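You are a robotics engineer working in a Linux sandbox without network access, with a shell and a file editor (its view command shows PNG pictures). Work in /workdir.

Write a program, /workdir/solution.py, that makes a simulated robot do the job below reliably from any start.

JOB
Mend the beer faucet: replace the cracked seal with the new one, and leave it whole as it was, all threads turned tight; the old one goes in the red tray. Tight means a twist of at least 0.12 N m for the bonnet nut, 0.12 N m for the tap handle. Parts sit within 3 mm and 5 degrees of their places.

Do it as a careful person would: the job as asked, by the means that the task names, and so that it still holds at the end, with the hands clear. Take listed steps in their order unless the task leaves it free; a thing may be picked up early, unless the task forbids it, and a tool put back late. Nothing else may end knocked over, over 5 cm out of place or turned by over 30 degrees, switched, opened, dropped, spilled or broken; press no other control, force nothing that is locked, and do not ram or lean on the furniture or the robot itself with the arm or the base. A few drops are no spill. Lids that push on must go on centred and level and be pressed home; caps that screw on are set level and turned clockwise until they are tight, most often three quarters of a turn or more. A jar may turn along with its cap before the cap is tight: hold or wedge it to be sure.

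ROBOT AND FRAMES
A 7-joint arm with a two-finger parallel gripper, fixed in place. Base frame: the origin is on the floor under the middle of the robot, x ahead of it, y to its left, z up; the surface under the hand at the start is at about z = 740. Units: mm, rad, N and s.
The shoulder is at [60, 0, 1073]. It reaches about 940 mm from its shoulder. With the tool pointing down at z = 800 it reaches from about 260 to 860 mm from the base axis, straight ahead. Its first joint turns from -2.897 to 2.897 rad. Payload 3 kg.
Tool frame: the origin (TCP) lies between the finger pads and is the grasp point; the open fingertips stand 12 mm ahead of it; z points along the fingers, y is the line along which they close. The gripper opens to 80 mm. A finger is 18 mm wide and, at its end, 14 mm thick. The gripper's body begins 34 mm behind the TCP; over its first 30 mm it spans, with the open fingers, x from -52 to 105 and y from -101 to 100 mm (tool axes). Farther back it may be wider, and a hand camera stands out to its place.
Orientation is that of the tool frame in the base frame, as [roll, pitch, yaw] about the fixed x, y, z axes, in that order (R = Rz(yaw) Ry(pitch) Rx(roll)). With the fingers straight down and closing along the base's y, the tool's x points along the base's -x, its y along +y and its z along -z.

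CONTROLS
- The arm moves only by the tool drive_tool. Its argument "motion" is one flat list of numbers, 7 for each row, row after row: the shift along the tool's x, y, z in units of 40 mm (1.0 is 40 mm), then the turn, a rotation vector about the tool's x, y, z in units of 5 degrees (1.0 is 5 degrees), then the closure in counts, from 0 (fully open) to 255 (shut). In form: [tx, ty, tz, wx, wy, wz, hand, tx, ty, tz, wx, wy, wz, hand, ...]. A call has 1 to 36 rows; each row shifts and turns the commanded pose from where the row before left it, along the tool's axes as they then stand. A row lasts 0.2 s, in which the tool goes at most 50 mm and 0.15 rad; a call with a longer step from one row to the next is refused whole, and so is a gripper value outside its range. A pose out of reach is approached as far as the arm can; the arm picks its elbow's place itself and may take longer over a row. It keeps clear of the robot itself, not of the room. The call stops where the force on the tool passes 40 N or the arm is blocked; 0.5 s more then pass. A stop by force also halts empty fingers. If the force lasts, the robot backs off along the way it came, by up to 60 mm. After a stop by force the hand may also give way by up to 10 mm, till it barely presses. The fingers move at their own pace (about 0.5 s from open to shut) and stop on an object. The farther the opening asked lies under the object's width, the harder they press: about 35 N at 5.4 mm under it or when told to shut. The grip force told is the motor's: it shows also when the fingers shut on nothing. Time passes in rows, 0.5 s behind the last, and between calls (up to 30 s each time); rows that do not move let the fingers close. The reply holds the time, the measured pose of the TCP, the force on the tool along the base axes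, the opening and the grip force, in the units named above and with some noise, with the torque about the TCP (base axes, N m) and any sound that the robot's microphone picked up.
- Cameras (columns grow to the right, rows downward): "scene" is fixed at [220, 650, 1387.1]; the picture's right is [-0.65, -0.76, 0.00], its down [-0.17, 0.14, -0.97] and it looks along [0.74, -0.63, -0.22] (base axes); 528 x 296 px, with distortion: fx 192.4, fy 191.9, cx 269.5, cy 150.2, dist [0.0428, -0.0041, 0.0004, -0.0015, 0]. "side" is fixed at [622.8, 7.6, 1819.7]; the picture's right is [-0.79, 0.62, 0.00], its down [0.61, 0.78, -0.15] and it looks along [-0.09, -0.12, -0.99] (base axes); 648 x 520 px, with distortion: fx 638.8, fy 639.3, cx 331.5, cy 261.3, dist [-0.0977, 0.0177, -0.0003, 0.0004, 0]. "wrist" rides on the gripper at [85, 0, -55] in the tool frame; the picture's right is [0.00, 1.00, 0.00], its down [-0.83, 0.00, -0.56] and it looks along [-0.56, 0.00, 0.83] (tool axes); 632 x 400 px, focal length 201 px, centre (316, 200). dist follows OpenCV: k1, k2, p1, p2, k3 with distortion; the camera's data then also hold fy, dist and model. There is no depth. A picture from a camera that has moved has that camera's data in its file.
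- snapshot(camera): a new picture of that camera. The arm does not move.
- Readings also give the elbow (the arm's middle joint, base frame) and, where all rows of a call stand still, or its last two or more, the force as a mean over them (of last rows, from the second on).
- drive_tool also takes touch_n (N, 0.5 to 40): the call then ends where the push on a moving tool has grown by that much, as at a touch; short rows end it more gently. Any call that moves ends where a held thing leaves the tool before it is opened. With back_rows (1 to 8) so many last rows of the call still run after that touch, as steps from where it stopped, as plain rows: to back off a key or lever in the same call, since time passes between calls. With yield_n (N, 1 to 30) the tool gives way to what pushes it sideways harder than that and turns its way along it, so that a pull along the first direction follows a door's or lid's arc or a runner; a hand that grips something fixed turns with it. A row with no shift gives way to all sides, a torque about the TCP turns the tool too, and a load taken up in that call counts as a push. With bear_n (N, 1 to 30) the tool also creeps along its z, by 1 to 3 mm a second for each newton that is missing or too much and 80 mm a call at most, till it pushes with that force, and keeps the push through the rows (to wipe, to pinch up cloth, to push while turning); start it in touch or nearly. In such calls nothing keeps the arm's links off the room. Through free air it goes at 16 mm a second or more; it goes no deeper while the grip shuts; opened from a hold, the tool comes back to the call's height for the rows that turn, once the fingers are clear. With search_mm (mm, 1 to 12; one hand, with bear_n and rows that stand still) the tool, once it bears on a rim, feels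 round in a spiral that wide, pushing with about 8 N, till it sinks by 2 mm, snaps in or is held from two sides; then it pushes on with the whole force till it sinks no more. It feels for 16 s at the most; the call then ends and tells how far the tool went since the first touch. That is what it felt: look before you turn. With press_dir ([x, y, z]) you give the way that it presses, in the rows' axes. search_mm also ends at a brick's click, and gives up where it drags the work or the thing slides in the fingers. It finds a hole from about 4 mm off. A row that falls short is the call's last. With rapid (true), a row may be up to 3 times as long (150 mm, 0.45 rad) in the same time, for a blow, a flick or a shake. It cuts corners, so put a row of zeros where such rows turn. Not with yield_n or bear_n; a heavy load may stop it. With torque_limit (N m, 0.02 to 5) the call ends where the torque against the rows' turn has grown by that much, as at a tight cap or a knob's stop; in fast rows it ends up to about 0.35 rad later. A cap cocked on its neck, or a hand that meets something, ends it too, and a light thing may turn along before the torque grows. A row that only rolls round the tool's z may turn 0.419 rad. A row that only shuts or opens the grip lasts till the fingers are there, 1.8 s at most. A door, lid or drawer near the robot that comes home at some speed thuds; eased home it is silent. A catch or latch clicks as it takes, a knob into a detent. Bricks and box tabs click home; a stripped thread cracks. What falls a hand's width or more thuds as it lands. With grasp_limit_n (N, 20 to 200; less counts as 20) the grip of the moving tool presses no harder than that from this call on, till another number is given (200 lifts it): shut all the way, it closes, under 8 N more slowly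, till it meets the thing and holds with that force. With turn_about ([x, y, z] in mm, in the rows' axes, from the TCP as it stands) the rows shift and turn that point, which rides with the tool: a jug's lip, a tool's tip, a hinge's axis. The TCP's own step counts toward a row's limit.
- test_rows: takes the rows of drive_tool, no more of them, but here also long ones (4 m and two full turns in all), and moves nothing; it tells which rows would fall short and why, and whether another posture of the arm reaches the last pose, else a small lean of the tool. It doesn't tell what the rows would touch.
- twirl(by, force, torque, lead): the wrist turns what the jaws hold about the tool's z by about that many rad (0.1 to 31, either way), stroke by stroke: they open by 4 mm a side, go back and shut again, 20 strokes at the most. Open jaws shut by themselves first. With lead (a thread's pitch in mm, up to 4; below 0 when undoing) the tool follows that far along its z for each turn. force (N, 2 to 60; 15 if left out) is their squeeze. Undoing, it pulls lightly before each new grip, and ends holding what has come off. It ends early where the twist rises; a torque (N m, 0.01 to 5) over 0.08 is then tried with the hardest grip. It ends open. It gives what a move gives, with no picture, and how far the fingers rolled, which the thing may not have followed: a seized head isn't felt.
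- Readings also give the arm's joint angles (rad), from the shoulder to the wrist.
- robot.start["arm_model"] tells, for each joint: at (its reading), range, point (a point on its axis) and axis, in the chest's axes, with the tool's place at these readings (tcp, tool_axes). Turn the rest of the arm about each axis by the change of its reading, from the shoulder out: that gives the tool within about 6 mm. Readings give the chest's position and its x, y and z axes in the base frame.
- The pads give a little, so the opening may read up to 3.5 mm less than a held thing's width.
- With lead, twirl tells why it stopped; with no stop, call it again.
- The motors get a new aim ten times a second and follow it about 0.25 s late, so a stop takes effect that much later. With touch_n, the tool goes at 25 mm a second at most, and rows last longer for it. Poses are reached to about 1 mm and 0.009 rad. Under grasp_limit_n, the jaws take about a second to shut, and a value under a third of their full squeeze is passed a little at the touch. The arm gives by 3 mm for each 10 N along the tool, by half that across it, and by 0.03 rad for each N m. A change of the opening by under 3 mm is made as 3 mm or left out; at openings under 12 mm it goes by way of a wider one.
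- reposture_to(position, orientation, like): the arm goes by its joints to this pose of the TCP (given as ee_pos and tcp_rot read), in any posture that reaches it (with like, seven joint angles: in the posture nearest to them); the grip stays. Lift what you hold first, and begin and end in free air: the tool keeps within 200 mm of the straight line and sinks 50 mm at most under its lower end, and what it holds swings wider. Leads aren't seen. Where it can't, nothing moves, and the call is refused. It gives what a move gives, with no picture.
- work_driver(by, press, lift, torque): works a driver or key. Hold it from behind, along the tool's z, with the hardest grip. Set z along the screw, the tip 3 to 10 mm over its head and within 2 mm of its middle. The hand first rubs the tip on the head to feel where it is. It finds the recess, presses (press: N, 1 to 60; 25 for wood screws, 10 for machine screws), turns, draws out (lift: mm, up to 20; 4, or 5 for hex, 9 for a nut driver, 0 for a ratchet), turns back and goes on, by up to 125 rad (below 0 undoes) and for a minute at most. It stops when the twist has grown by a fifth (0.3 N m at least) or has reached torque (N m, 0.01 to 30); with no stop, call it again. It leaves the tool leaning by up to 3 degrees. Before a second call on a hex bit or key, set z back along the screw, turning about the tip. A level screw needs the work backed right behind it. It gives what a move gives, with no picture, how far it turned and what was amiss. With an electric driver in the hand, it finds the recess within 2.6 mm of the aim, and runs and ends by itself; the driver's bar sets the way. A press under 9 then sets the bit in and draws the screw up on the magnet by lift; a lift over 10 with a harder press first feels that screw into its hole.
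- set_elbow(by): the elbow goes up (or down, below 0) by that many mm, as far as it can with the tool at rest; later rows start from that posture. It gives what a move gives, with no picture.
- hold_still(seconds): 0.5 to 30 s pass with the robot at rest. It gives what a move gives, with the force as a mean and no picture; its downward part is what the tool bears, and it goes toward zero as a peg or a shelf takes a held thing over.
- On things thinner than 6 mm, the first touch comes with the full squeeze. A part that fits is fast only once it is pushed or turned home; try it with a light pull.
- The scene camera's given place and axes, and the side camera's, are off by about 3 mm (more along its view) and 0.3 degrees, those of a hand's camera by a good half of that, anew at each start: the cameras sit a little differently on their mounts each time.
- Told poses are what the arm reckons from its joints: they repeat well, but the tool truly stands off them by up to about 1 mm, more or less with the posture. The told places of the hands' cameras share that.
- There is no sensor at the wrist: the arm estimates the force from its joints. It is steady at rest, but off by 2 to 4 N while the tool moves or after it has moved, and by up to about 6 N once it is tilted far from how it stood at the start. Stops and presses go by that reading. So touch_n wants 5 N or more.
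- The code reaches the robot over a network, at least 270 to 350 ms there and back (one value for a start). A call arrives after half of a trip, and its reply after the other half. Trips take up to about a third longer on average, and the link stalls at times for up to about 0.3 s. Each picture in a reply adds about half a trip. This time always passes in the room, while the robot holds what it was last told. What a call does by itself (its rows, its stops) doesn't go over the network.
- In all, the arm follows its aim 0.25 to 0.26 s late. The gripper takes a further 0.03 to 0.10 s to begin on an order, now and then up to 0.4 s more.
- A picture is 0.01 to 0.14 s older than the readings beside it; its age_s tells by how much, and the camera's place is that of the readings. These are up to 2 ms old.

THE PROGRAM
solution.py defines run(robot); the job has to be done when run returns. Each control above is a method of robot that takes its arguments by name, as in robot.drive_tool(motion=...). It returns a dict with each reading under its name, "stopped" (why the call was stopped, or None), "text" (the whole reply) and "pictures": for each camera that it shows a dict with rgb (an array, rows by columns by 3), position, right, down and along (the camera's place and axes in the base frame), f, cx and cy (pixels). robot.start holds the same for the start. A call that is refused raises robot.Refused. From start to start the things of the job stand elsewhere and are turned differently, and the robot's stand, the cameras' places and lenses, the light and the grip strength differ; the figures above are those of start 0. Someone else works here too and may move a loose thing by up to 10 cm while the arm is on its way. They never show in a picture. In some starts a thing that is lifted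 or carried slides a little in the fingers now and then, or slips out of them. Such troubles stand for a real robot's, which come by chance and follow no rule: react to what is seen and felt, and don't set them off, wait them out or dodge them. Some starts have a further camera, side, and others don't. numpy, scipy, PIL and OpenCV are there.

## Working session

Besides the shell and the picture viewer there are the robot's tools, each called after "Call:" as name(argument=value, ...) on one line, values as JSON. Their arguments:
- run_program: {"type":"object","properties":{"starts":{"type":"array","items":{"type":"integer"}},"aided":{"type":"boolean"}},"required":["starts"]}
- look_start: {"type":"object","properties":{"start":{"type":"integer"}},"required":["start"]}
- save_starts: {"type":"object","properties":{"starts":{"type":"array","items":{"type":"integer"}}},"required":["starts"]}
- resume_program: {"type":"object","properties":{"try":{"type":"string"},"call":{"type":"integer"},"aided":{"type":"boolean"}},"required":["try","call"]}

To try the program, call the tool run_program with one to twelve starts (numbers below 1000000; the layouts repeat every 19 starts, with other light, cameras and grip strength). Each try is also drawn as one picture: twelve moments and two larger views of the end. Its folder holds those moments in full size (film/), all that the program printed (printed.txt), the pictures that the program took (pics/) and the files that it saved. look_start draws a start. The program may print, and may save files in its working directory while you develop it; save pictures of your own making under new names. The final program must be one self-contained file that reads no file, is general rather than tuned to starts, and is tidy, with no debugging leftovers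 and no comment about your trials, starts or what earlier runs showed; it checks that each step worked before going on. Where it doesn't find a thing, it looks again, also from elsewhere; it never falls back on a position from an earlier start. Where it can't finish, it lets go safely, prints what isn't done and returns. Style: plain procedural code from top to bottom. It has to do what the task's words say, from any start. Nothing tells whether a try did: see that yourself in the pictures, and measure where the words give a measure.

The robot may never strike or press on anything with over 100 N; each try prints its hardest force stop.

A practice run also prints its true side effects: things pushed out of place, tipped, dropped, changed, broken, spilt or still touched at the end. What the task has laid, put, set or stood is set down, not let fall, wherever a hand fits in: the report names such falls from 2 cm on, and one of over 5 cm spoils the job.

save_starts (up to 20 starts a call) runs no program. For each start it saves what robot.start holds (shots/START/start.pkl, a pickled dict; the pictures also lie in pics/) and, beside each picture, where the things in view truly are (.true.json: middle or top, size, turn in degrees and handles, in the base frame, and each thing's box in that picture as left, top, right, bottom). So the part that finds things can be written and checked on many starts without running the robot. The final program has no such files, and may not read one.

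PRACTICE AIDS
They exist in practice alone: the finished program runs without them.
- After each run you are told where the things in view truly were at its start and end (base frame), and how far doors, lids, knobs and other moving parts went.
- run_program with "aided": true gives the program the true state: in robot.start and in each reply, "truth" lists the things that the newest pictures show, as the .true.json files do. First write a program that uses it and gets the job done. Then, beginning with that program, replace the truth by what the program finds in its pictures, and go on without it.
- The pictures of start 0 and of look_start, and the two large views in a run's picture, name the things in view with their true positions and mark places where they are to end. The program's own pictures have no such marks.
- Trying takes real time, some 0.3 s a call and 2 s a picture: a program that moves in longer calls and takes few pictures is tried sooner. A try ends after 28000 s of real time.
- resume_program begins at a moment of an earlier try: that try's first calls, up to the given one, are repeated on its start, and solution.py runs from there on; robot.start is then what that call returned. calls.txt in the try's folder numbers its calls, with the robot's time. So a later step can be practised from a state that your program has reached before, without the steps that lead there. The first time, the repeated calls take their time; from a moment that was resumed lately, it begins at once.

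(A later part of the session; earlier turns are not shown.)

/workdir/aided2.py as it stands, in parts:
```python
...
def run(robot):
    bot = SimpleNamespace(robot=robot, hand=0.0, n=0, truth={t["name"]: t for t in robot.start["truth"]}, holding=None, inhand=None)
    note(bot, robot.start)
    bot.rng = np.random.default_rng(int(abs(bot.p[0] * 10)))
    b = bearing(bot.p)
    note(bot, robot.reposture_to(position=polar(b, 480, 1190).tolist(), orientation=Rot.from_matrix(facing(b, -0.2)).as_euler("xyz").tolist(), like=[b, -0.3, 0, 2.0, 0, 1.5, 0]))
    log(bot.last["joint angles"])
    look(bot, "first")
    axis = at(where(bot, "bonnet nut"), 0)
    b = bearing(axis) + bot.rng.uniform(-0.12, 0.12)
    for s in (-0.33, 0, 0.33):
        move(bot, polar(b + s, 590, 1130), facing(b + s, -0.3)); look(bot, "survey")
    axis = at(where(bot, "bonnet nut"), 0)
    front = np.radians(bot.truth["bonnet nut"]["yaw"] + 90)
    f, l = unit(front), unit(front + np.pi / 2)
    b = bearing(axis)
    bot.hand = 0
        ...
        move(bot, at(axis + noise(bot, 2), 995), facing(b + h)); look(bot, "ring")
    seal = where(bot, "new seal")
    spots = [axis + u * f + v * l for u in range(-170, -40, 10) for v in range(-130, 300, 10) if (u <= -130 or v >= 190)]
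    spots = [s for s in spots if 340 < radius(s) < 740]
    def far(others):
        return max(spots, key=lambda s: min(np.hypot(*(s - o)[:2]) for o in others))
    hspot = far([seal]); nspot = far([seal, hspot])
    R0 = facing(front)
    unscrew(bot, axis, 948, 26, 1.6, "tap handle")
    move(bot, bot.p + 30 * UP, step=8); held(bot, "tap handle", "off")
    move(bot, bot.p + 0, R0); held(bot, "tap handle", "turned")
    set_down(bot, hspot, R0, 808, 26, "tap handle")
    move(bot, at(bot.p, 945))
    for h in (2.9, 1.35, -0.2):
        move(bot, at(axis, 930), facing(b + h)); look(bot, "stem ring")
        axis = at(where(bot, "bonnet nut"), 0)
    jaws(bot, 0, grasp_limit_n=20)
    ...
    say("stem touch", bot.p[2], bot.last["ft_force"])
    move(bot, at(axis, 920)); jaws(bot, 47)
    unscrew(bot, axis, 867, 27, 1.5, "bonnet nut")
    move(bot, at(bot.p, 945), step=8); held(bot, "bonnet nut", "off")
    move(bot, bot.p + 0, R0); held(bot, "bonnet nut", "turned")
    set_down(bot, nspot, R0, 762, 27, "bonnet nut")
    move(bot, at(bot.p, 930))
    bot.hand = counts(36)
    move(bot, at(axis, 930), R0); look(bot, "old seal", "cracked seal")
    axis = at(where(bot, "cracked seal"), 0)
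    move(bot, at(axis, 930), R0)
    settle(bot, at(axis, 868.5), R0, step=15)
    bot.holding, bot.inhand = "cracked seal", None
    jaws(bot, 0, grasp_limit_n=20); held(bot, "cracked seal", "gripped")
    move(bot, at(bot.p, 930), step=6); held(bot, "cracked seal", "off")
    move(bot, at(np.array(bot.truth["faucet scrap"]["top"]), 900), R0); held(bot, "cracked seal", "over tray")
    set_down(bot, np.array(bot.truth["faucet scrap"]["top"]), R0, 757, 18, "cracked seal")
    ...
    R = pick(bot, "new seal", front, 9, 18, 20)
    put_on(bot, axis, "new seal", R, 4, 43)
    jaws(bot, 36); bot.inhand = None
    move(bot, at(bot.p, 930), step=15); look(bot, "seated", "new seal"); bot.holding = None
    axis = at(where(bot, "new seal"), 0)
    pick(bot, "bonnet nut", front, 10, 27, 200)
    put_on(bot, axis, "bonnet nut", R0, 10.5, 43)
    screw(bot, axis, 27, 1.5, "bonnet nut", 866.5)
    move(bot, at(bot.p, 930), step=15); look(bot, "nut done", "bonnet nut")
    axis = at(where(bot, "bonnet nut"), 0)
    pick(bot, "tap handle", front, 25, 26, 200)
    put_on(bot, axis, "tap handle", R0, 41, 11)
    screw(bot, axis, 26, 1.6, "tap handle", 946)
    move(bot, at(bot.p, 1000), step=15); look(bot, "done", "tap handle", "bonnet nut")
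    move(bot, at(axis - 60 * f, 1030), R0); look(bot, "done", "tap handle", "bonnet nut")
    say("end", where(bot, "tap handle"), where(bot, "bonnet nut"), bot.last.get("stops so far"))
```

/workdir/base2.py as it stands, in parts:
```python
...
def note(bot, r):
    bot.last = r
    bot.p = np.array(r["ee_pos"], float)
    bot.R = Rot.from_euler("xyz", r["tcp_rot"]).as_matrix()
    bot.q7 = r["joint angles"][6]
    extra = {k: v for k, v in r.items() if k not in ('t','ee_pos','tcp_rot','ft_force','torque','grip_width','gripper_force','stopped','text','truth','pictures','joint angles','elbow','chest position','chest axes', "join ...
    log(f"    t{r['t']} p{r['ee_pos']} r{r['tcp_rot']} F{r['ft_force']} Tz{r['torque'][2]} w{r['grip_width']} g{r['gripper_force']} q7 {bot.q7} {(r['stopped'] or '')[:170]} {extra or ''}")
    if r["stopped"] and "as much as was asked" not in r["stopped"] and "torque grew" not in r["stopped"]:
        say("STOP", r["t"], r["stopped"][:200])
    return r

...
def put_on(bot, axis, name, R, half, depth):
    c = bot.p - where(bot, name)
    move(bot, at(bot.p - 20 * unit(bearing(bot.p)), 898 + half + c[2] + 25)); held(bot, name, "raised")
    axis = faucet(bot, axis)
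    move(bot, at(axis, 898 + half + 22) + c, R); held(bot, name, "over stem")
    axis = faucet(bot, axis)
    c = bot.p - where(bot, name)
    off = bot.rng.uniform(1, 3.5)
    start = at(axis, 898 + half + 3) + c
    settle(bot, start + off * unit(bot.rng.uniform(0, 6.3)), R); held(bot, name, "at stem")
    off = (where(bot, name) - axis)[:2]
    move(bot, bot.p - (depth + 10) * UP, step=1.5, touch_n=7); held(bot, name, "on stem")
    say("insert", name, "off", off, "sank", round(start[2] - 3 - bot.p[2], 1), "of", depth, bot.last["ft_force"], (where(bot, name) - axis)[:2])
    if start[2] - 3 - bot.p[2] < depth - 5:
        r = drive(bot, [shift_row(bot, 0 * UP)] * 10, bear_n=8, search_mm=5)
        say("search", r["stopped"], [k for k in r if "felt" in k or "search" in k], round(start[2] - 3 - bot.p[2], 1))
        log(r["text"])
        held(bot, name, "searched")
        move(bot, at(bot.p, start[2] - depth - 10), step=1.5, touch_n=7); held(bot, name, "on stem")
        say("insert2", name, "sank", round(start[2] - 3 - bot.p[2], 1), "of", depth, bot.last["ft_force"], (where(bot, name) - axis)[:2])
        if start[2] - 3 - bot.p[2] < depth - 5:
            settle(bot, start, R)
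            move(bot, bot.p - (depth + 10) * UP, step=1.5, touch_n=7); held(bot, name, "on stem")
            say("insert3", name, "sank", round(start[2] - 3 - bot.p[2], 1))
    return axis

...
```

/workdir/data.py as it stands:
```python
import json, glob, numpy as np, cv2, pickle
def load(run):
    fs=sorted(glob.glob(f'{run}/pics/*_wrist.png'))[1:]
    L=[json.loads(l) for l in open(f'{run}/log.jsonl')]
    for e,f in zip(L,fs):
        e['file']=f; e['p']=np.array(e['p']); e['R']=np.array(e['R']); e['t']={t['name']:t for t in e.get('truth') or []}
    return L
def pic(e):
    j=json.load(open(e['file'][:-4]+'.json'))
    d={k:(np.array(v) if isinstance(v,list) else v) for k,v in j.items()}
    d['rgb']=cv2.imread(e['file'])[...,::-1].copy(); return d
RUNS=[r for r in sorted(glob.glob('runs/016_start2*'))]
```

View /workdir/v/a.png

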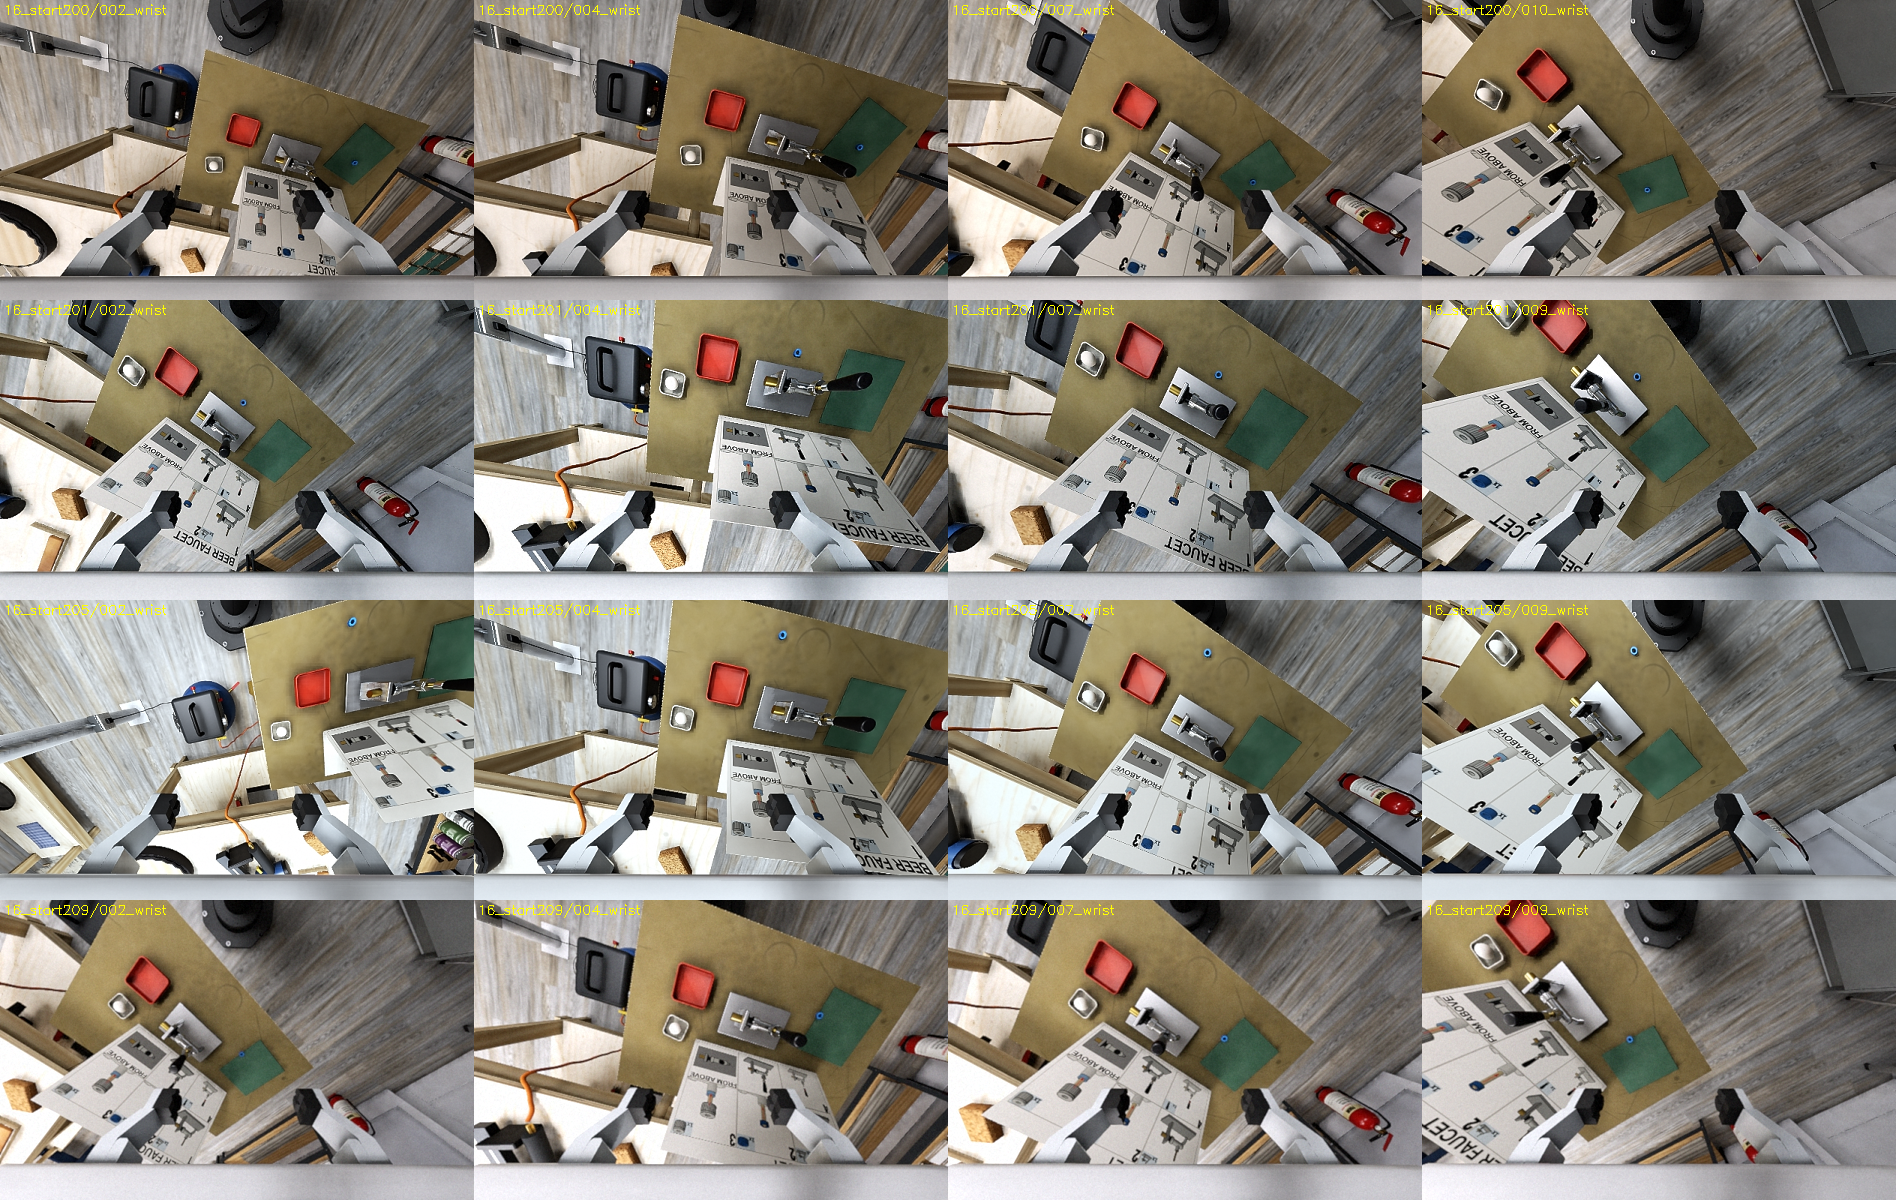

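```bash
cd /workdir; python3 - <<'E'
from data import *
def proj(p,P):
    d=P-p['position']; return np.stack([d@p['right'],d@p['down']],-1)/(d@p['along'])[...,None]*p['f']+[p['cx']-.5,p['cy']-.5]
ims=[]
def rect(e,c,z0,z1):
    p=pic(e); a=(c-p['position'])*[1,1,0]; a/=np.linalg.norm(a); s=np.array([-a[1],a[0],0])
    Z,S=np.meshgrid(np.arange(z1,z0,-1/8),np.arange(-20,20,1/8),indexing='ij')
    uv=proj(p,c*[1,1,0]+S[...,None]*s+Z[...,None]*[0,0,1]).astype(np.float32)
    im=cv2.remap(p['rgb'],uv[...,0],uv[...,1],cv2.INTER_CUBIC)[...,::-1].copy()
    im=(255*(im/255)**.7).astype(np.uint8)
    for z in range(int(z0//10+1)*10,int(z1),10): cv2.line(im,(0,int((z1-z)*8)),(30,int((z1-z)*8)),(0,0,255),1); cv2.putText(im,str(z),(0,int((z1-z)*8)),0,.4,(0,0,255))
    for x in range(-15,20,5): cv2.line(im,(int((x+20)*8),0),(int((x+20)*8),20),(0,0,255),1)
    return im
L=load(RUNS[5])
for e in L:
    if e['tag'] in('ring',) or (e['tag']=='over stem' and e['names']==['tap handle']): ims.append(rect(e,np.array(e['t']['tap handle']['centre']),*(np.array([-80,55])+e['t']['tap handle']['centre'][2])))
for e in L:
    if e['tag'] in('old seal','nut done'): ims.append(rect(e,np.array(L[13]['t']['bonnet nut']['centre']),820,955))
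cv2.imwrite('v/a.png',np.hstack([i[:1080] for i in ims]))
E
```

```text
(no output)
```

View /workdir/v/a.png

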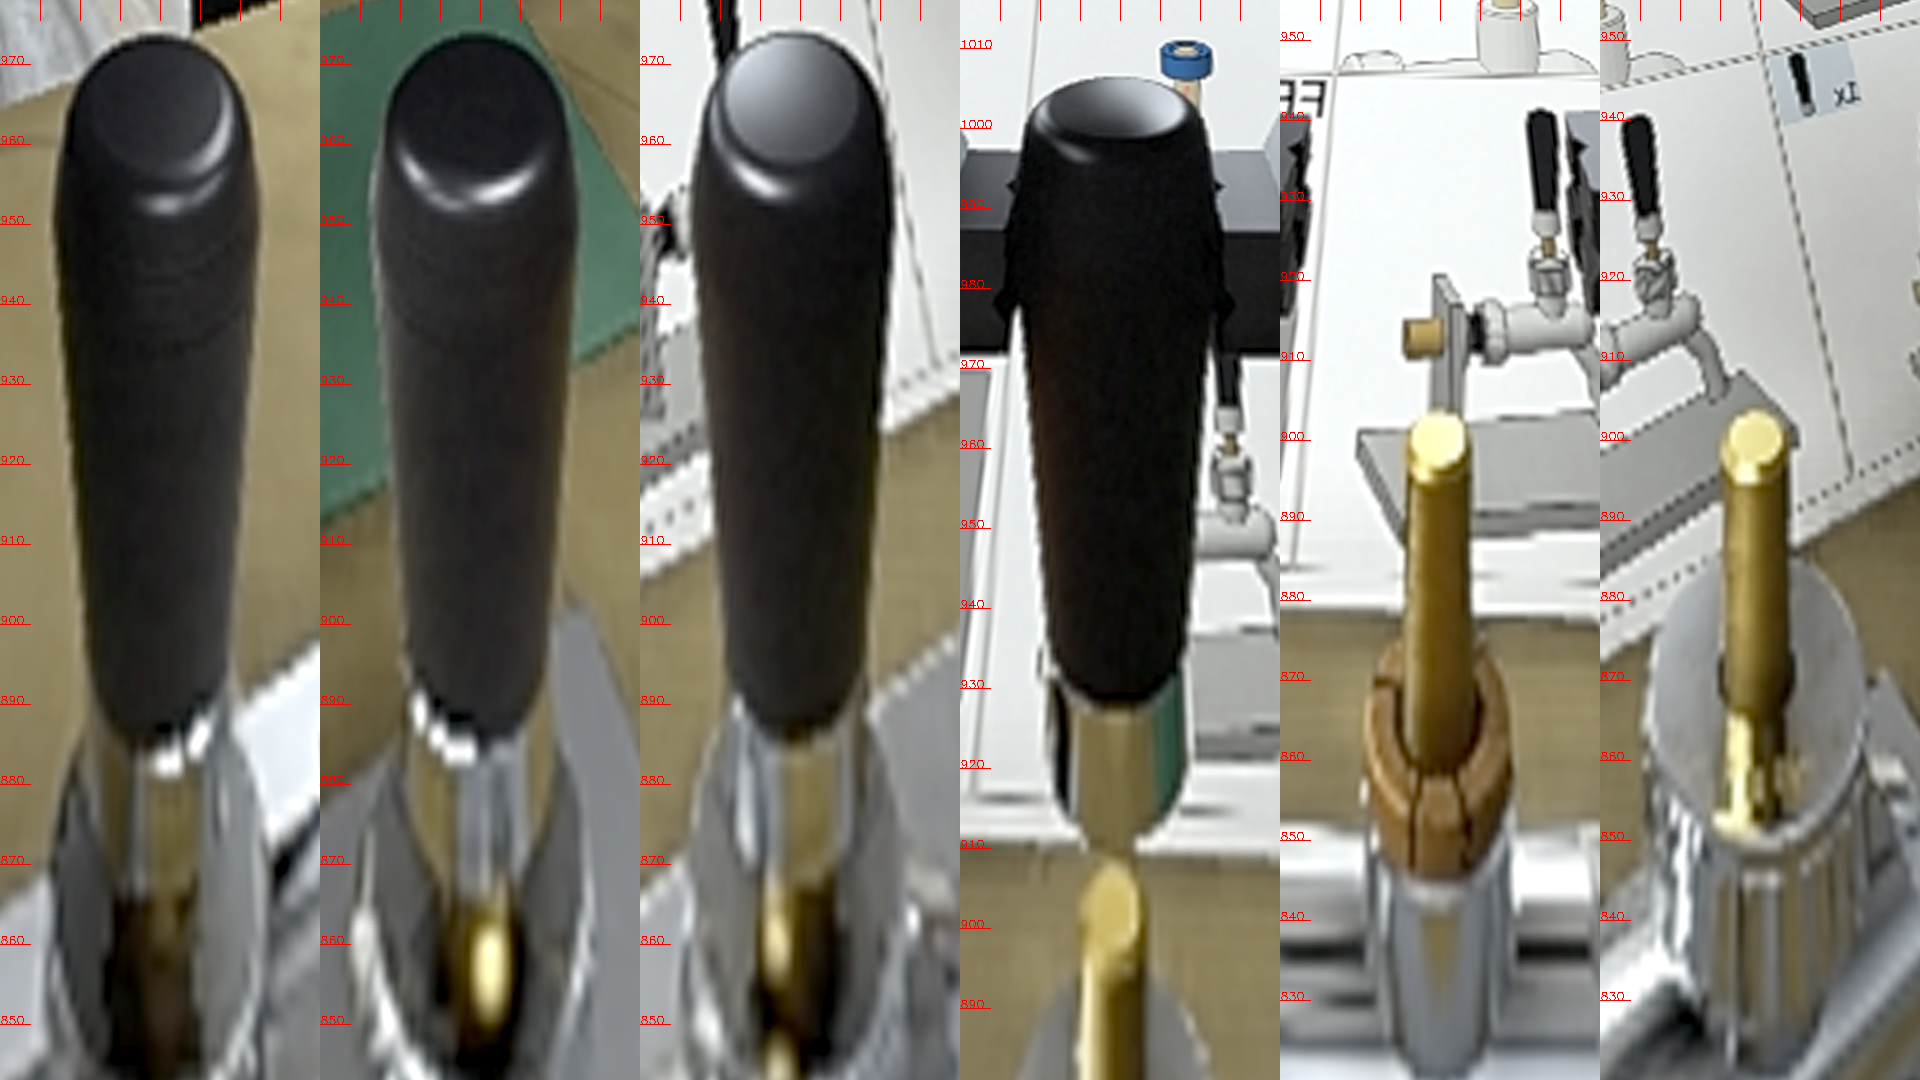

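```bash
cd /workdir; ls; cat aided2.py; cat data.py; cat mg.py
```

```text
aided.py
aided2.py
base2.py
body.py
data.py
lib.py
mg.py
mont.py
ortho.py
pics
runs
shots
solution.py
start0
v
import json
from types import SimpleNamespace
import numpy as np
from scipy.spatial.transform import Rotation as Rot

UP = np.array([0.0, 0.0, 1.0])
SHOULDER = np.array([60.0, 0.0, 0.0])

def wrap(a, mid=0.0):
    return (a - mid + np.pi) % (2 * np.pi) - np.pi + mid
def unit(a):
    return np.array([np.cos(a), np.sin(a), 0.0])
def at(p, z):
    return np.array([p[0], p[1], z], float)
def bearing(p):
    return np.arctan2(p[1] - SHOULDER[1], p[0] - SHOULDER[0])
def radius(p):
    return np.hypot(*(p - SHOULDER)[:2])
def polar(b, r, z):
    return at(SHOULDER + r * unit(b), z)
def spin(v):
    return Rot.from_rotvec(v).as_matrix()
def heading(R):
    return np.arctan2(-R[0, 1], R[1, 1])
def facing(head, lean=0.0):
    return spin(head * UP) @ spin([0.0, -lean, 0.0]) @ np.diag([-1.0, 1.0, -1.0])
def counts(width):
    return float(np.clip(255.0 * (1 - width / 80.0), 0, 255))
def log(*a):
    with open("trace.txt", "a") as f:
        print(*a, file=f)
def say(*a):
    log("##", *a); print(*a)

def note(bot, r):
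    bot.last = r
    bot.p = np.array(r["ee_pos"], float)
    bot.R = Rot.from_euler("xyz", r["tcp_rot"]).as_matrix()
    bot.q7 = r["joint angles"][6]
    extra = {k: v for k, v in r.items() if k not in ('t','ee_pos','tcp_rot','ft_force','torque','grip_width','gripper_force','stopped','text','truth','pictures','joint angles','elbow','chest position','chest axes', "joints allow a turn about the tool's z of", "arm_model", "mean force", "stops so far") and not k.startswith("stopped in")}
    log(f"    t{r['t']} p{r['ee_pos']} r{r['tcp_rot']} F{r['ft_force']} Tz{r['torque'][2]} w{r['grip_width']} g{r['gripper_force']} q7 {bot.q7} {(r['stopped'] or '')[:170]} {extra or ''}")
    if r["stopped"] and "as much as was asked" not in r["stopped"] and "torque grew" not in r["stopped"]:
        say("STOP", r["t"], r["stopped"][:200])
    return r

def drive(bot, rows, **opts):
    for i in range(0, len(rows), 36):
        r = note(bot, bot.robot.drive_tool(motion=[float(x) for row in rows[i:i + 36] for x in row], **opts))
        if r["stopped"]:
            break
    return r

def move(bot, p, R=None, step=35.0, **opts):
    R = bot.R if R is None else R
    a, b = (np.array([bearing(v), radius(v), v[2]]) for v in (bot.p, p))
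    h0 = wrap(heading(bot.R), a[0] - bot.q7)
    h1 = wrap(heading(R), h0 if R is bot.R else b[0] + 0.9)
    L0, L1 = spin(-h0 * UP) @ bot.R, spin(-h1 * UP) @ R
    rv = Rot.from_matrix(L0.T @ L1).as_rotvec()
    way = np.linalg.norm((b - a) * [max(a[1], b[1]), 1, 1])
    n = int(max(1, np.ceil(way / step), np.ceil((np.linalg.norm(rv) + abs(h1 - h0)) / 0.145)))
    rows, pa, Ra = [], bot.p, bot.R
    for s in np.arange(1, n + 1) / n:
        pb, Rb = polar(*(a + (b - a) * s)), spin((h0 + (h1 - h0) * s) * UP) @ L0 @ spin(rv * s)
        rows.append([*(Ra.T @ (pb - pa) / 40), *(np.degrees(Rot.from_matrix(Ra.T @ Rb).as_rotvec()) / 5), bot.hand])
        pa, Ra = pb, Rb
    r = drive(bot, rows, **opts)
    if "out of reach" in r["text"]: say("REACH", p, r["text"][:300])
    return r

def shift_row(bot, d):
    return [*(bot.R.T @ d / 40), 0, 0, 0, bot.hand]
def hand_row(bot, width):
    bot.hand = counts(width)
    return [0, 0, 0, 0, 0, 0, bot.hand]
def roll_rows(bot, a, per=0.41):
    n = int(max(1, np.ceil(abs(a) / per)))
    return [[0, 0, 0, 0, 0, np.degrees(a / n) / 5, bot.hand]] * n

def settle(bot, p, R=None, tol=0.5, **kw):
    move(bot, p, R, **kw)
    for _ in range(4):
        e = p - bot.p
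        if np.hypot(*e[:2]) < tol and abs(e[2]) < 0.8:
            break
        drive(bot, [shift_row(bot, 0.7 * e)])

def jaws(bot, width, **o):
    return drive(bot, [hand_row(bot, width)], **o)

def look(bot, tag, *names):
    r = bot.robot.snapshot(camera="wrist")
    bot.n += 1
    with open("log.jsonl", "a") as f:
        f.write(json.dumps(dict(n=bot.n, tag=tag, names=names, p=bot.p.tolist(), R=bot.R.tolist(), w=bot.last["grip_width"], truth=r["truth"])) + "\n")
    for t in r["truth"]:
        old = bot.truth.get(t["name"])
        k = "centre" if "centre" in t else "top"
        if old and t["name"] != bot.holding and np.linalg.norm(np.array(old[k]) - t[k]) > 13:
            say("MOVED", bot.n, tag, t["name"], old[k], "->", t[k], "tilt", t.get("tilt"))
        bot.truth[t["name"]] = t
        if t["name"] in names:
            h = bot.R.T @ (np.array(t["centre"]) - bot.p)
            log("  LOOK", bot.n, tag, t["name"], t["centre"], "tilt", t["tilt"], "in hand", np.round(h, 1))
            if t["name"] == bot.holding:
                if bot.inhand is not None and (np.linalg.norm(h - bot.inhand[0]) > 2.3 or abs(t["tilt"] - bot.inhand[1]) > 3):
                    say("SLID", bot.n, tag, t["name"], np.round(bot.inhand[0], 1), bot.inhand[1], "->", np.round(h, 1), t["tilt"])
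                bot.inhand = (h, t["tilt"])
    return r

def where(bot, name):
    return np.array(bot.truth[name]["centre"], float)

def noise(bot, s):
    return at(bot.rng.uniform(-s, s, 2), 0)

def unscrew(bot, axis, z, width, pitch, name):
    bot.hand = counts(width + 20)
    settle(bot, at(axis, z), facing(bearing(axis) - 0.4), step=15)
    total = 0
    for k in range(16):
        if k:
            drive(bot, [shift_row(bot, -4 * UP), hand_row(bot, width + 14)] + roll_rows(bot, 0.4 - bot.q7))
            move(bot, at(axis, z), facing(heading(bot.R)))
        q = bot.q7
        drive(bot, [hand_row(bot, 0)] + roll_rows(bot, -3.2 - bot.q7), grasp_limit_n=200)
        total += q - bot.q7
        z += pitch * (q - bot.q7) / 2 / np.pi
        z0, f0 = bot.p[2], bot.last["ft_force"][2]
        drive(bot, [shift_row(bot, 2 * UP)] * 2)
        rise, pull = bot.p[2] - z0, f0 - bot.last["ft_force"][2]
        log("  stroke", k, round(total, 1), "rise", round(rise, 1), "pull", round(pull, 1))
        if rise > 2.0:
            say("off", name, round(total, 1), round(rise, 1), round(pull, 1))
            bot.holding, bot.inhand = name, None
            return total
    raise RuntimeError("not off")

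def twist(bot, width):
    drive(bot, [hand_row(bot, 0)] + roll_rows(bot, 0.2, 0.05))
    t1, q1 = bot.last["torque"][2], bot.q7
    jaws(bot, width + 14)
    return round(t1 - bot.last["torque"][2], 2), round(bot.q7 - q1, 3)

def screw(bot, axis, width, pitch, name, zmin):
    z = bot.p[2]
    total = 0
    jaws(bot, width + 14)
    bot.holding = name; bot.inhand = None
    ends = []
    for k in range(22):
        drive(bot, roll_rows(bot, -3.2 - bot.q7))
        move(bot, at(axis, z), facing(heading(bot.R)))
        q = bot.q7
        drive(bot, [hand_row(bot, 0), shift_row(bot, -1.0 * UP)], grasp_limit_n=200)
        r = drive(bot, roll_rows(bot, 0.2 - bot.q7), torque_limit=0.35)
        total += bot.q7 - q
        z = max(zmin, z - pitch * (bot.q7 - q) / 2 / np.pi)
        t1 = r["torque"][2]
        jaws(bot, width + 14)
        ends.append(round(t1 - bot.last["torque"][2], 2))
        log("  stroke", k, round(total, 1), ends[-1])
        if r["stopped"] or ends[-1] > 0.15:
            proofs = [twist(bot, width) for _ in range(3)]
            say("proof", name, round(total, 1), bool(r["stopped"]), ends, proofs)
            if np.median([p[0] for p in proofs]) > 0.18:
                break
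    jaws(bot, width + 20)
    look(bot, "screwed", name)
    say("screwed", name, where(bot, name))
    bot.holding = None

def held(bot, name, tag):
    look(bot, tag, name)
    if bot.last["grip_width"] < 5:
        say("LOST", name, tag)
        bot.holding = None
        bot.hand = 0
        move(bot, at(bot.p, max(bot.p[2], 1020)))
        for d in (-0.25, 0.25, 0):
            move(bot, polar(bearing(where(bot, name)) + d, 560, 1040), facing(bearing(bot.p), -0.2)); look(bot, "lost", name)
        say(bot.truth[name])
        raise RuntimeError("lost " + name)

def set_down(bot, spot, R, z, width, name):
    move(bot, at(spot, bot.p[2]), R); held(bot, name, "carried")
    move(bot, at(spot, z + 16), R); held(bot, name, "lowered")
    move(bot, at(spot, z - 8), R, step=1.5, touch_n=6)
    jaws(bot, width + 20); bot.inhand = None
    move(bot, bot.p + 45 * UP, step=15)
    look(bot, "set", name)
    bot.holding = None

def pick(bot, name, head, dz, width, limit):
    for _ in range(3):
        c = where(bot, name)
        lean = np.clip((radius(c) - 760) / 200, 0, 0.35)
        R = facing(bearing(c) if lean else head, lean)
        bot.hand = counts(width + 22)
        move(bot, at(c - 20 * unit(bearing(c)), 940), R); look(bot, "high", name)
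        if np.linalg.norm(c - where(bot, name)) > 3:
            continue
        move(bot, c + dz * UP - 45 * R[:, 2] + noise(bot, 3), R); look(bot, "hover", name)
        if np.linalg.norm(c - where(bot, name)) < 3:
            break
        move(bot, at(bot.p, 930))
    goal = c - dz * R[:, 2]
    if "seal" in name:
        settle(bot, goal + 8 * UP, R, step=15); look(bot, "low", name)
        move(bot, goal - 5 * UP, R, step=1, touch_n=6)
        say("touch", np.round(bot.p - goal, 1), bot.last["ft_force"])
        move(bot, at(goal, bot.p[2] + 1.5), R)
    else:
        settle(bot, goal, R, step=15)
    look(bot, "at", name)
    bot.holding, bot.inhand = name, None
    jaws(bot, 0, grasp_limit_n=limit); held(bot, name, "gripped")
    move(bot, bot.p + 25 * UP - (10 * unit(bearing(c)) if lean else 0), step=10); held(bot, name, "lifted")
    return R

def put_on(bot, axis, name, R, half, depth):
    c = bot.p - where(bot, name)
    move(bot, at(bot.p - 20 * unit(bearing(bot.p)), 898 + half + c[2] + 25)); held(bot, name, "raised")
    axis = faucet(bot, axis)
    move(bot, at(axis, 898 + half + 22) + c, R); held(bot, name, "over stem")
    axis = faucet(bot, axis)
    c = bot.p - where(bot, name)
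    off = bot.rng.uniform(1, 3.5)
    start = at(axis, 898 + half + 3) + c
    settle(bot, start + off * unit(bot.rng.uniform(0, 6.3)), R); held(bot, name, "at stem")
    off = (where(bot, name) - axis)[:2]
    move(bot, bot.p - (depth + 10) * UP, step=1.5, touch_n=7); held(bot, name, "on stem")
    say("insert", name, "off", off, "sank", round(start[2] - 3 - bot.p[2], 1), "of", depth, bot.last["ft_force"], (where(bot, name) - axis)[:2])
    if start[2] - 3 - bot.p[2] < depth - 5:
        r = drive(bot, [shift_row(bot, 0 * UP)] * 10, bear_n=8, search_mm=5)
        say("search", r["stopped"], [k for k in r if "felt" in k or "search" in k], round(start[2] - 3 - bot.p[2], 1))
        log(r["text"])
        held(bot, name, "searched")
        move(bot, at(bot.p, start[2] - depth - 10), step=1.5, touch_n=7); held(bot, name, "on stem")
        say("insert2", name, "sank", round(start[2] - 3 - bot.p[2], 1), "of", depth, bot.last["ft_force"], (where(bot, name) - axis)[:2])
        if start[2] - 3 - bot.p[2] < depth - 5:
            settle(bot, start, R)
            move(bot, bot.p - (depth + 10) * UP, step=1.5, touch_n=7); held(bot, name, "on stem")
            say("insert3", name, "sank", round(start[2] - 3 - bot.p[2], 1))
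    return axis

def faucet(bot, axis):
    t = bot.truth["beer faucet"]
    a = at(np.array(t["centre"]) + 25 * unit(np.radians(t["yaw"] + 180)), 0)
    return a if np.linalg.norm(a - axis) > 4 else axis

def run(robot):
    bot = SimpleNamespace(robot=robot, hand=0.0, n=0, truth={t["name"]: t for t in robot.start["truth"]}, holding=None, inhand=None)
    note(bot, robot.start)
    bot.rng = np.random.default_rng(int(abs(bot.p[0] * 10)))
    b = bearing(bot.p)
    note(bot, robot.reposture_to(position=polar(b, 480, 1190).tolist(), orientation=Rot.from_matrix(facing(b, -0.2)).as_euler("xyz").tolist(), like=[b, -0.3, 0, 2.0, 0, 1.5, 0]))
    log(bot.last["joint angles"])
    look(bot, "first")
    axis = at(where(bot, "bonnet nut"), 0)
    b = bearing(axis) + bot.rng.uniform(-0.12, 0.12)
    for s in (-0.33, 0, 0.33):
        move(bot, polar(b + s, 590, 1130), facing(b + s, -0.3)); look(bot, "survey")
    axis = at(where(bot, "bonnet nut"), 0)
    front = np.radians(bot.truth["bonnet nut"]["yaw"] + 90)
    f, l = unit(front), unit(front + np.pi / 2)
    b = bearing(axis)
    bot.hand = 0
    move(bot, at(axis + noise(bot, 6), 1030), facing(b)); look(bot, "above")
    axis = at(where(bot, "bonnet nut"), 0)
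    for h in (2.9, 1.35, -0.2):
        move(bot, at(axis + noise(bot, 2), 995), facing(b + h)); look(bot, "ring")
    seal = where(bot, "new seal")
    spots = [axis + u * f + v * l for u in range(-170, -40, 10) for v in range(-130, 300, 10) if (u <= -130 or v >= 190)]
    spots = [s for s in spots if 340 < radius(s) < 740]
    def far(others):
        return max(spots, key=lambda s: min(np.hypot(*(s - o)[:2]) for o in others))
    hspot = far([seal]); nspot = far([seal, hspot])
    R0 = facing(front)
    unscrew(bot, axis, 948, 26, 1.6, "tap handle")
    move(bot, bot.p + 30 * UP, step=8); held(bot, "tap handle", "off")
    move(bot, bot.p + 0, R0); held(bot, "tap handle", "turned")
    set_down(bot, hspot, R0, 808, 26, "tap handle")
    move(bot, at(bot.p, 945))
    for h in (2.9, 1.35, -0.2):
        move(bot, at(axis, 930), facing(b + h)); look(bot, "stem ring")
        axis = at(where(bot, "bonnet nut"), 0)
    jaws(bot, 0, grasp_limit_n=20)
    settle(bot, at(axis, 916))
    move(bot, at(axis, 904), step=0.7, touch_n=5)
    say("stem touch", bot.p[2], bot.last["ft_force"])
    move(bot, at(axis, 920)); jaws(bot, 47)
    unscrew(bot, axis, 867, 27, 1.5, "bonnet nut")
    move(bot, at(bot.p, 945), step=8); held(bot, "bonnet nut", "off")
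    move(bot, bot.p + 0, R0); held(bot, "bonnet nut", "turned")
    set_down(bot, nspot, R0, 762, 27, "bonnet nut")
    move(bot, at(bot.p, 930))
    bot.hand = counts(36)
    move(bot, at(axis, 930), R0); look(bot, "old seal", "cracked seal")
    axis = at(where(bot, "cracked seal"), 0)
    move(bot, at(axis, 930), R0)
    settle(bot, at(axis, 868.5), R0, step=15)
    bot.holding, bot.inhand = "cracked seal", None
    jaws(bot, 0, grasp_limit_n=20); held(bot, "cracked seal", "gripped")
    move(bot, at(bot.p, 930), step=6); held(bot, "cracked seal", "off")
    move(bot, at(np.array(bot.truth["faucet scrap"]["top"]), 900), R0); held(bot, "cracked seal", "over tray")
    set_down(bot, np.array(bot.truth["faucet scrap"]["top"]), R0, 757, 18, "cracked seal")
    move(bot, at(bot.p, 930)); look(bot, "tray", "cracked seal")
    R = pick(bot, "new seal", front, 9, 18, 20)
    put_on(bot, axis, "new seal", R, 4, 43)
    jaws(bot, 36); bot.inhand = None
    move(bot, at(bot.p, 930), step=15); look(bot, "seated", "new seal"); bot.holding = None
    axis = at(where(bot, "new seal"), 0)
    pick(bot, "bonnet nut", front, 10, 27, 200)
    put_on(bot, axis, "bonnet nut", R0, 10.5, 43)
    screw(bot, axis, 27, 1.5, "bonnet nut", 866.5)
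    move(bot, at(bot.p, 930), step=15); look(bot, "nut done", "bonnet nut")
    axis = at(where(bot, "bonnet nut"), 0)
    pick(bot, "tap handle", front, 25, 26, 200)
    put_on(bot, axis, "tap handle", R0, 41, 11)
    screw(bot, axis, 26, 1.6, "tap handle", 946)
    move(bot, at(bot.p, 1000), step=15); look(bot, "done", "tap handle", "bonnet nut")
    move(bot, at(axis - 60 * f, 1030), R0); look(bot, "done", "tap handle", "bonnet nut")
    say("end", where(bot, "tap handle"), where(bot, "bonnet nut"), bot.last.get("stops so far"))
import json, glob, numpy as np, cv2, pickle
def load(run):
    fs=sorted(glob.glob(f'{run}/pics/*_wrist.png'))[1:]
    L=[json.loads(l) for l in open(f'{run}/log.jsonl')]
    for e,f in zip(L,fs):
        e['file']=f; e['p']=np.array(e['p']); e['R']=np.array(e['R']); e['t']={t['name']:t for t in e.get('truth') or []}
    return L
def pic(e):
    j=json.load(open(e['file'][:-4]+'.json'))
    d={k:(np.array(v) if isinstance(v,list) else v) for k,v in j.items()}
    d['rgb']=cv2.imread(e['file'])[...,::-1].copy(); return d
RUNS=[r for r in sorted(glob.glob('runs/016_start2*'))]
import sys, cv2, numpy as np
# usage: mg.py out scale cols [x0,y0,x1,y1] files...
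out, sc, cols = sys.argv[1], float(sys.argv[2]), int(sys.argv[3])
fs = sys.argv[4:]; crop=None
if ',' in fs[0]: crop=[int(x) for x in fs[0].split(',')]; fs=fs[1:]
ims=[]
for f in fs:
    im=cv2.imread(f)
    if crop: im=im[crop[1]:crop[3],crop[0]:crop[2]]
    im=cv2.resize(im,None,fx=sc,fy=sc,interpolation=cv2.INTER_CUBIC)
    if ims: im=cv2.resize(im,ims[0].shape[1::-1])
    cv2.putText(im,'/'.join([f.split('/')[-3][-11:],f.split('/')[-1][:-4]]) if f.count('/')>1 else f,(3,14),0,0.45,(0,255,255),1)
    ims.append(im)
while len(ims)%cols: ims.append(np.zeros_like(ims[0]))
cv2.imwrite(out,np.vstack([np.hstack(ims[j:j+cols]) for j in range(0,len(ims),cols)]))
```

```bash
cd /workdir; ls runs | tail -60; ls runs/016_start200; ls runs/016_start200/pics | head -50; head -c 2500 runs/016_start200/log.jsonl
```

```text
002_start1
003_start8
004_start8
005_start8
006_start8
007_start8
008_start8
009_start8
010_start8
011_start8
012_start8
013_start8
014_start0
014_start11
014_start3
014_start7
016_start200
016_start201
016_start202
016_start203
016_start204
016_start205
016_start206
016_start207
016_start208
016_start209
016_start210
016_start3
017_start105
017_start112
017_start2
017_start3
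018_start112
018_start3
019_start112
019_start3
022_start101
022_start112
022_start1903
022_start1906
022_start1907
022_start1920
022_start1933
022_start1941
022_start1952
022_start1964
022_start1971
022_start3
023_start112
023_start1903
023_start1906
023_start1907
023_start1920
023_start1933
023_start1941
023_start1964
023_start3
calls.txt
film
film.png
log.jsonl
pics
printed.txt
solution.py
trace.txt
000_scene.json
000_scene.png
000_side.json
000_side.png
000_wrist.json
000_wrist.png
002_wrist.json
002_wrist.png
004_wrist.json
004_wrist.png
007_wrist.json
007_wrist.png
010_wrist.json
010_wrist.png
012_wrist.json
012_wrist.png
015_wrist.json
015_wrist.png
017_wrist.json
017_wrist.png
020_wrist.json
020_wrist.png
054_wrist.json
054_wrist.png
057_wrist.json
057_wrist.png
059_wrist.json
059_wrist.png
062_wrist.json
062_wrist.png
067_wrist.json
067_wrist.png
071_wrist.json
071_wrist.png
073_wrist.json
073_wrist.png
076_wrist.json
076_wrist.png
145_wrist.json
145_wrist.png
147_wrist.json
147_wrist.png
149_wrist.json
149_wrist.png
151_wrist.json
151_wrist.png
156_wrist.json
156_wrist.png
159_wrist.json
159_wrist.png
{"n": 1, "tag": "first", "names": [], "p": [289.2, 422.5, 1189.9], "R": [[-0.4673670292075329, -0.8790703078259031, -0.09382672278512458], [-0.8612248358400864, 0.4766895829172011, -0.17623513744551816], [0.1996492978749009, -0.0015605887018608627, -0.979866175771448]], "w": 80.0, "truth": [{"name": "new seal", "centre": [-9.0, 809.0, 750.0], "size": [18.0, 18.0, 8.0], "yaw": -24.0, "tilt": 0, "foot_top_z": [746.0, 754.0]}, {"name": "bonnet nut", "centre": [173.0, 682.0, 857.0], "size": [27.0, 27.0, 21.0], "yaw": -45.0, "tilt": 0, "foot_top_z": [847.0, 868.0]}, {"name": "tap handle", "centre": [173.0, 682.0, 923.0], "size": [26.0, 26.0, 82.0], "yaw": -45.0, "tilt":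 0, "foot_top_z": [882.0, 964.0]}, {"name": "faucet scrap", "top": [304.0, 495.0, 744.0], "size": [94.0, 94.0], "yaw": -45.0}, {"name": "red tray", "centre": [304.0, 495.0, 752.0], "size": [100.0, 100.0, 25.0], "yaw": -45.0, "tilt": 0, "foot_top_z": [740.0, 765.0]}]}
{"n": 2, "tag": "survey", "names": [], "p": [360.0, 507.3, 1130.3], "R": [[-0.48686434421262526, -0.8601334766450083, -0.15209705023103426], [-0.8229929568639324, 0.5100574484195977, -0.25004797992395633], [0.29265287165304243, 0.003435355332552237, -0.9562125783773017]], "w": 80.0, "truth": [{"name": "new seal", "centre": [-9.0, 809.0, 750.0], "size": [18.0, 18.0, 8.0], "yaw": -24.0, "tilt": 0, "foot_top_z": [746.0, 754.0]}, {"name": "bonnet nut", "centre": [173.0, 682.0, 857.0], "size": [27.0, 27.0, 21.0], "yaw": -45.0, "tilt": 0, "foot_top_z": [847.0, 868.0]}, {"name": "tap handle", "centre": [173.0, 682.0, 923.0], "size": [26.0, 26.0, 82.0], "yaw": -45.0, "tilt": 0, "foot_top_z": [882.0, 964.0]}, {"name": "faucet scrap", "top": [304.0, 495.0, 744.0], "size": [94.0, 94.0], "yaw": -45.0}, {"name": "table football ball", "centre": [459.0, 560.0, 761.0], "size": [35.0, 35.0, 35.0], "yaw": -119.0, "tilt": 0, "foot_top_z": [744.0, 779.0]}, {"name": "red tray", "centre": [304.0, 495.0, 752.0], "size": [100.0, 100.0, 25.0], "yaw": -45.0, "tilt": 0, "foot_top_z": [740.0, 765.0]}, {"name": "odds dish", "centre": [459.0, 560.0, 749.0], "size": [65.0, 65.0, 18.0], "yaw": -29.0, "tilt": 0, "foot_top_z": [740.0, 758.0]}, {"name": "beer faucet", "centre": [191.0, 665.0, 819.0], "size": [190.0, 120.0, 158.0], "yaw": -45.0, "tilt": 0, "foot_top_z": [740.0, 898.0]}]}
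{"n": 3, "tag": "survey", "names": [], "p": [179.1, 578.2, 1129.8], "R": [[-0.1934281844737139, -0.9794352372028051, -0.05737729147221543], [-0.9340286646425485, 0.20172970265213974, 
```

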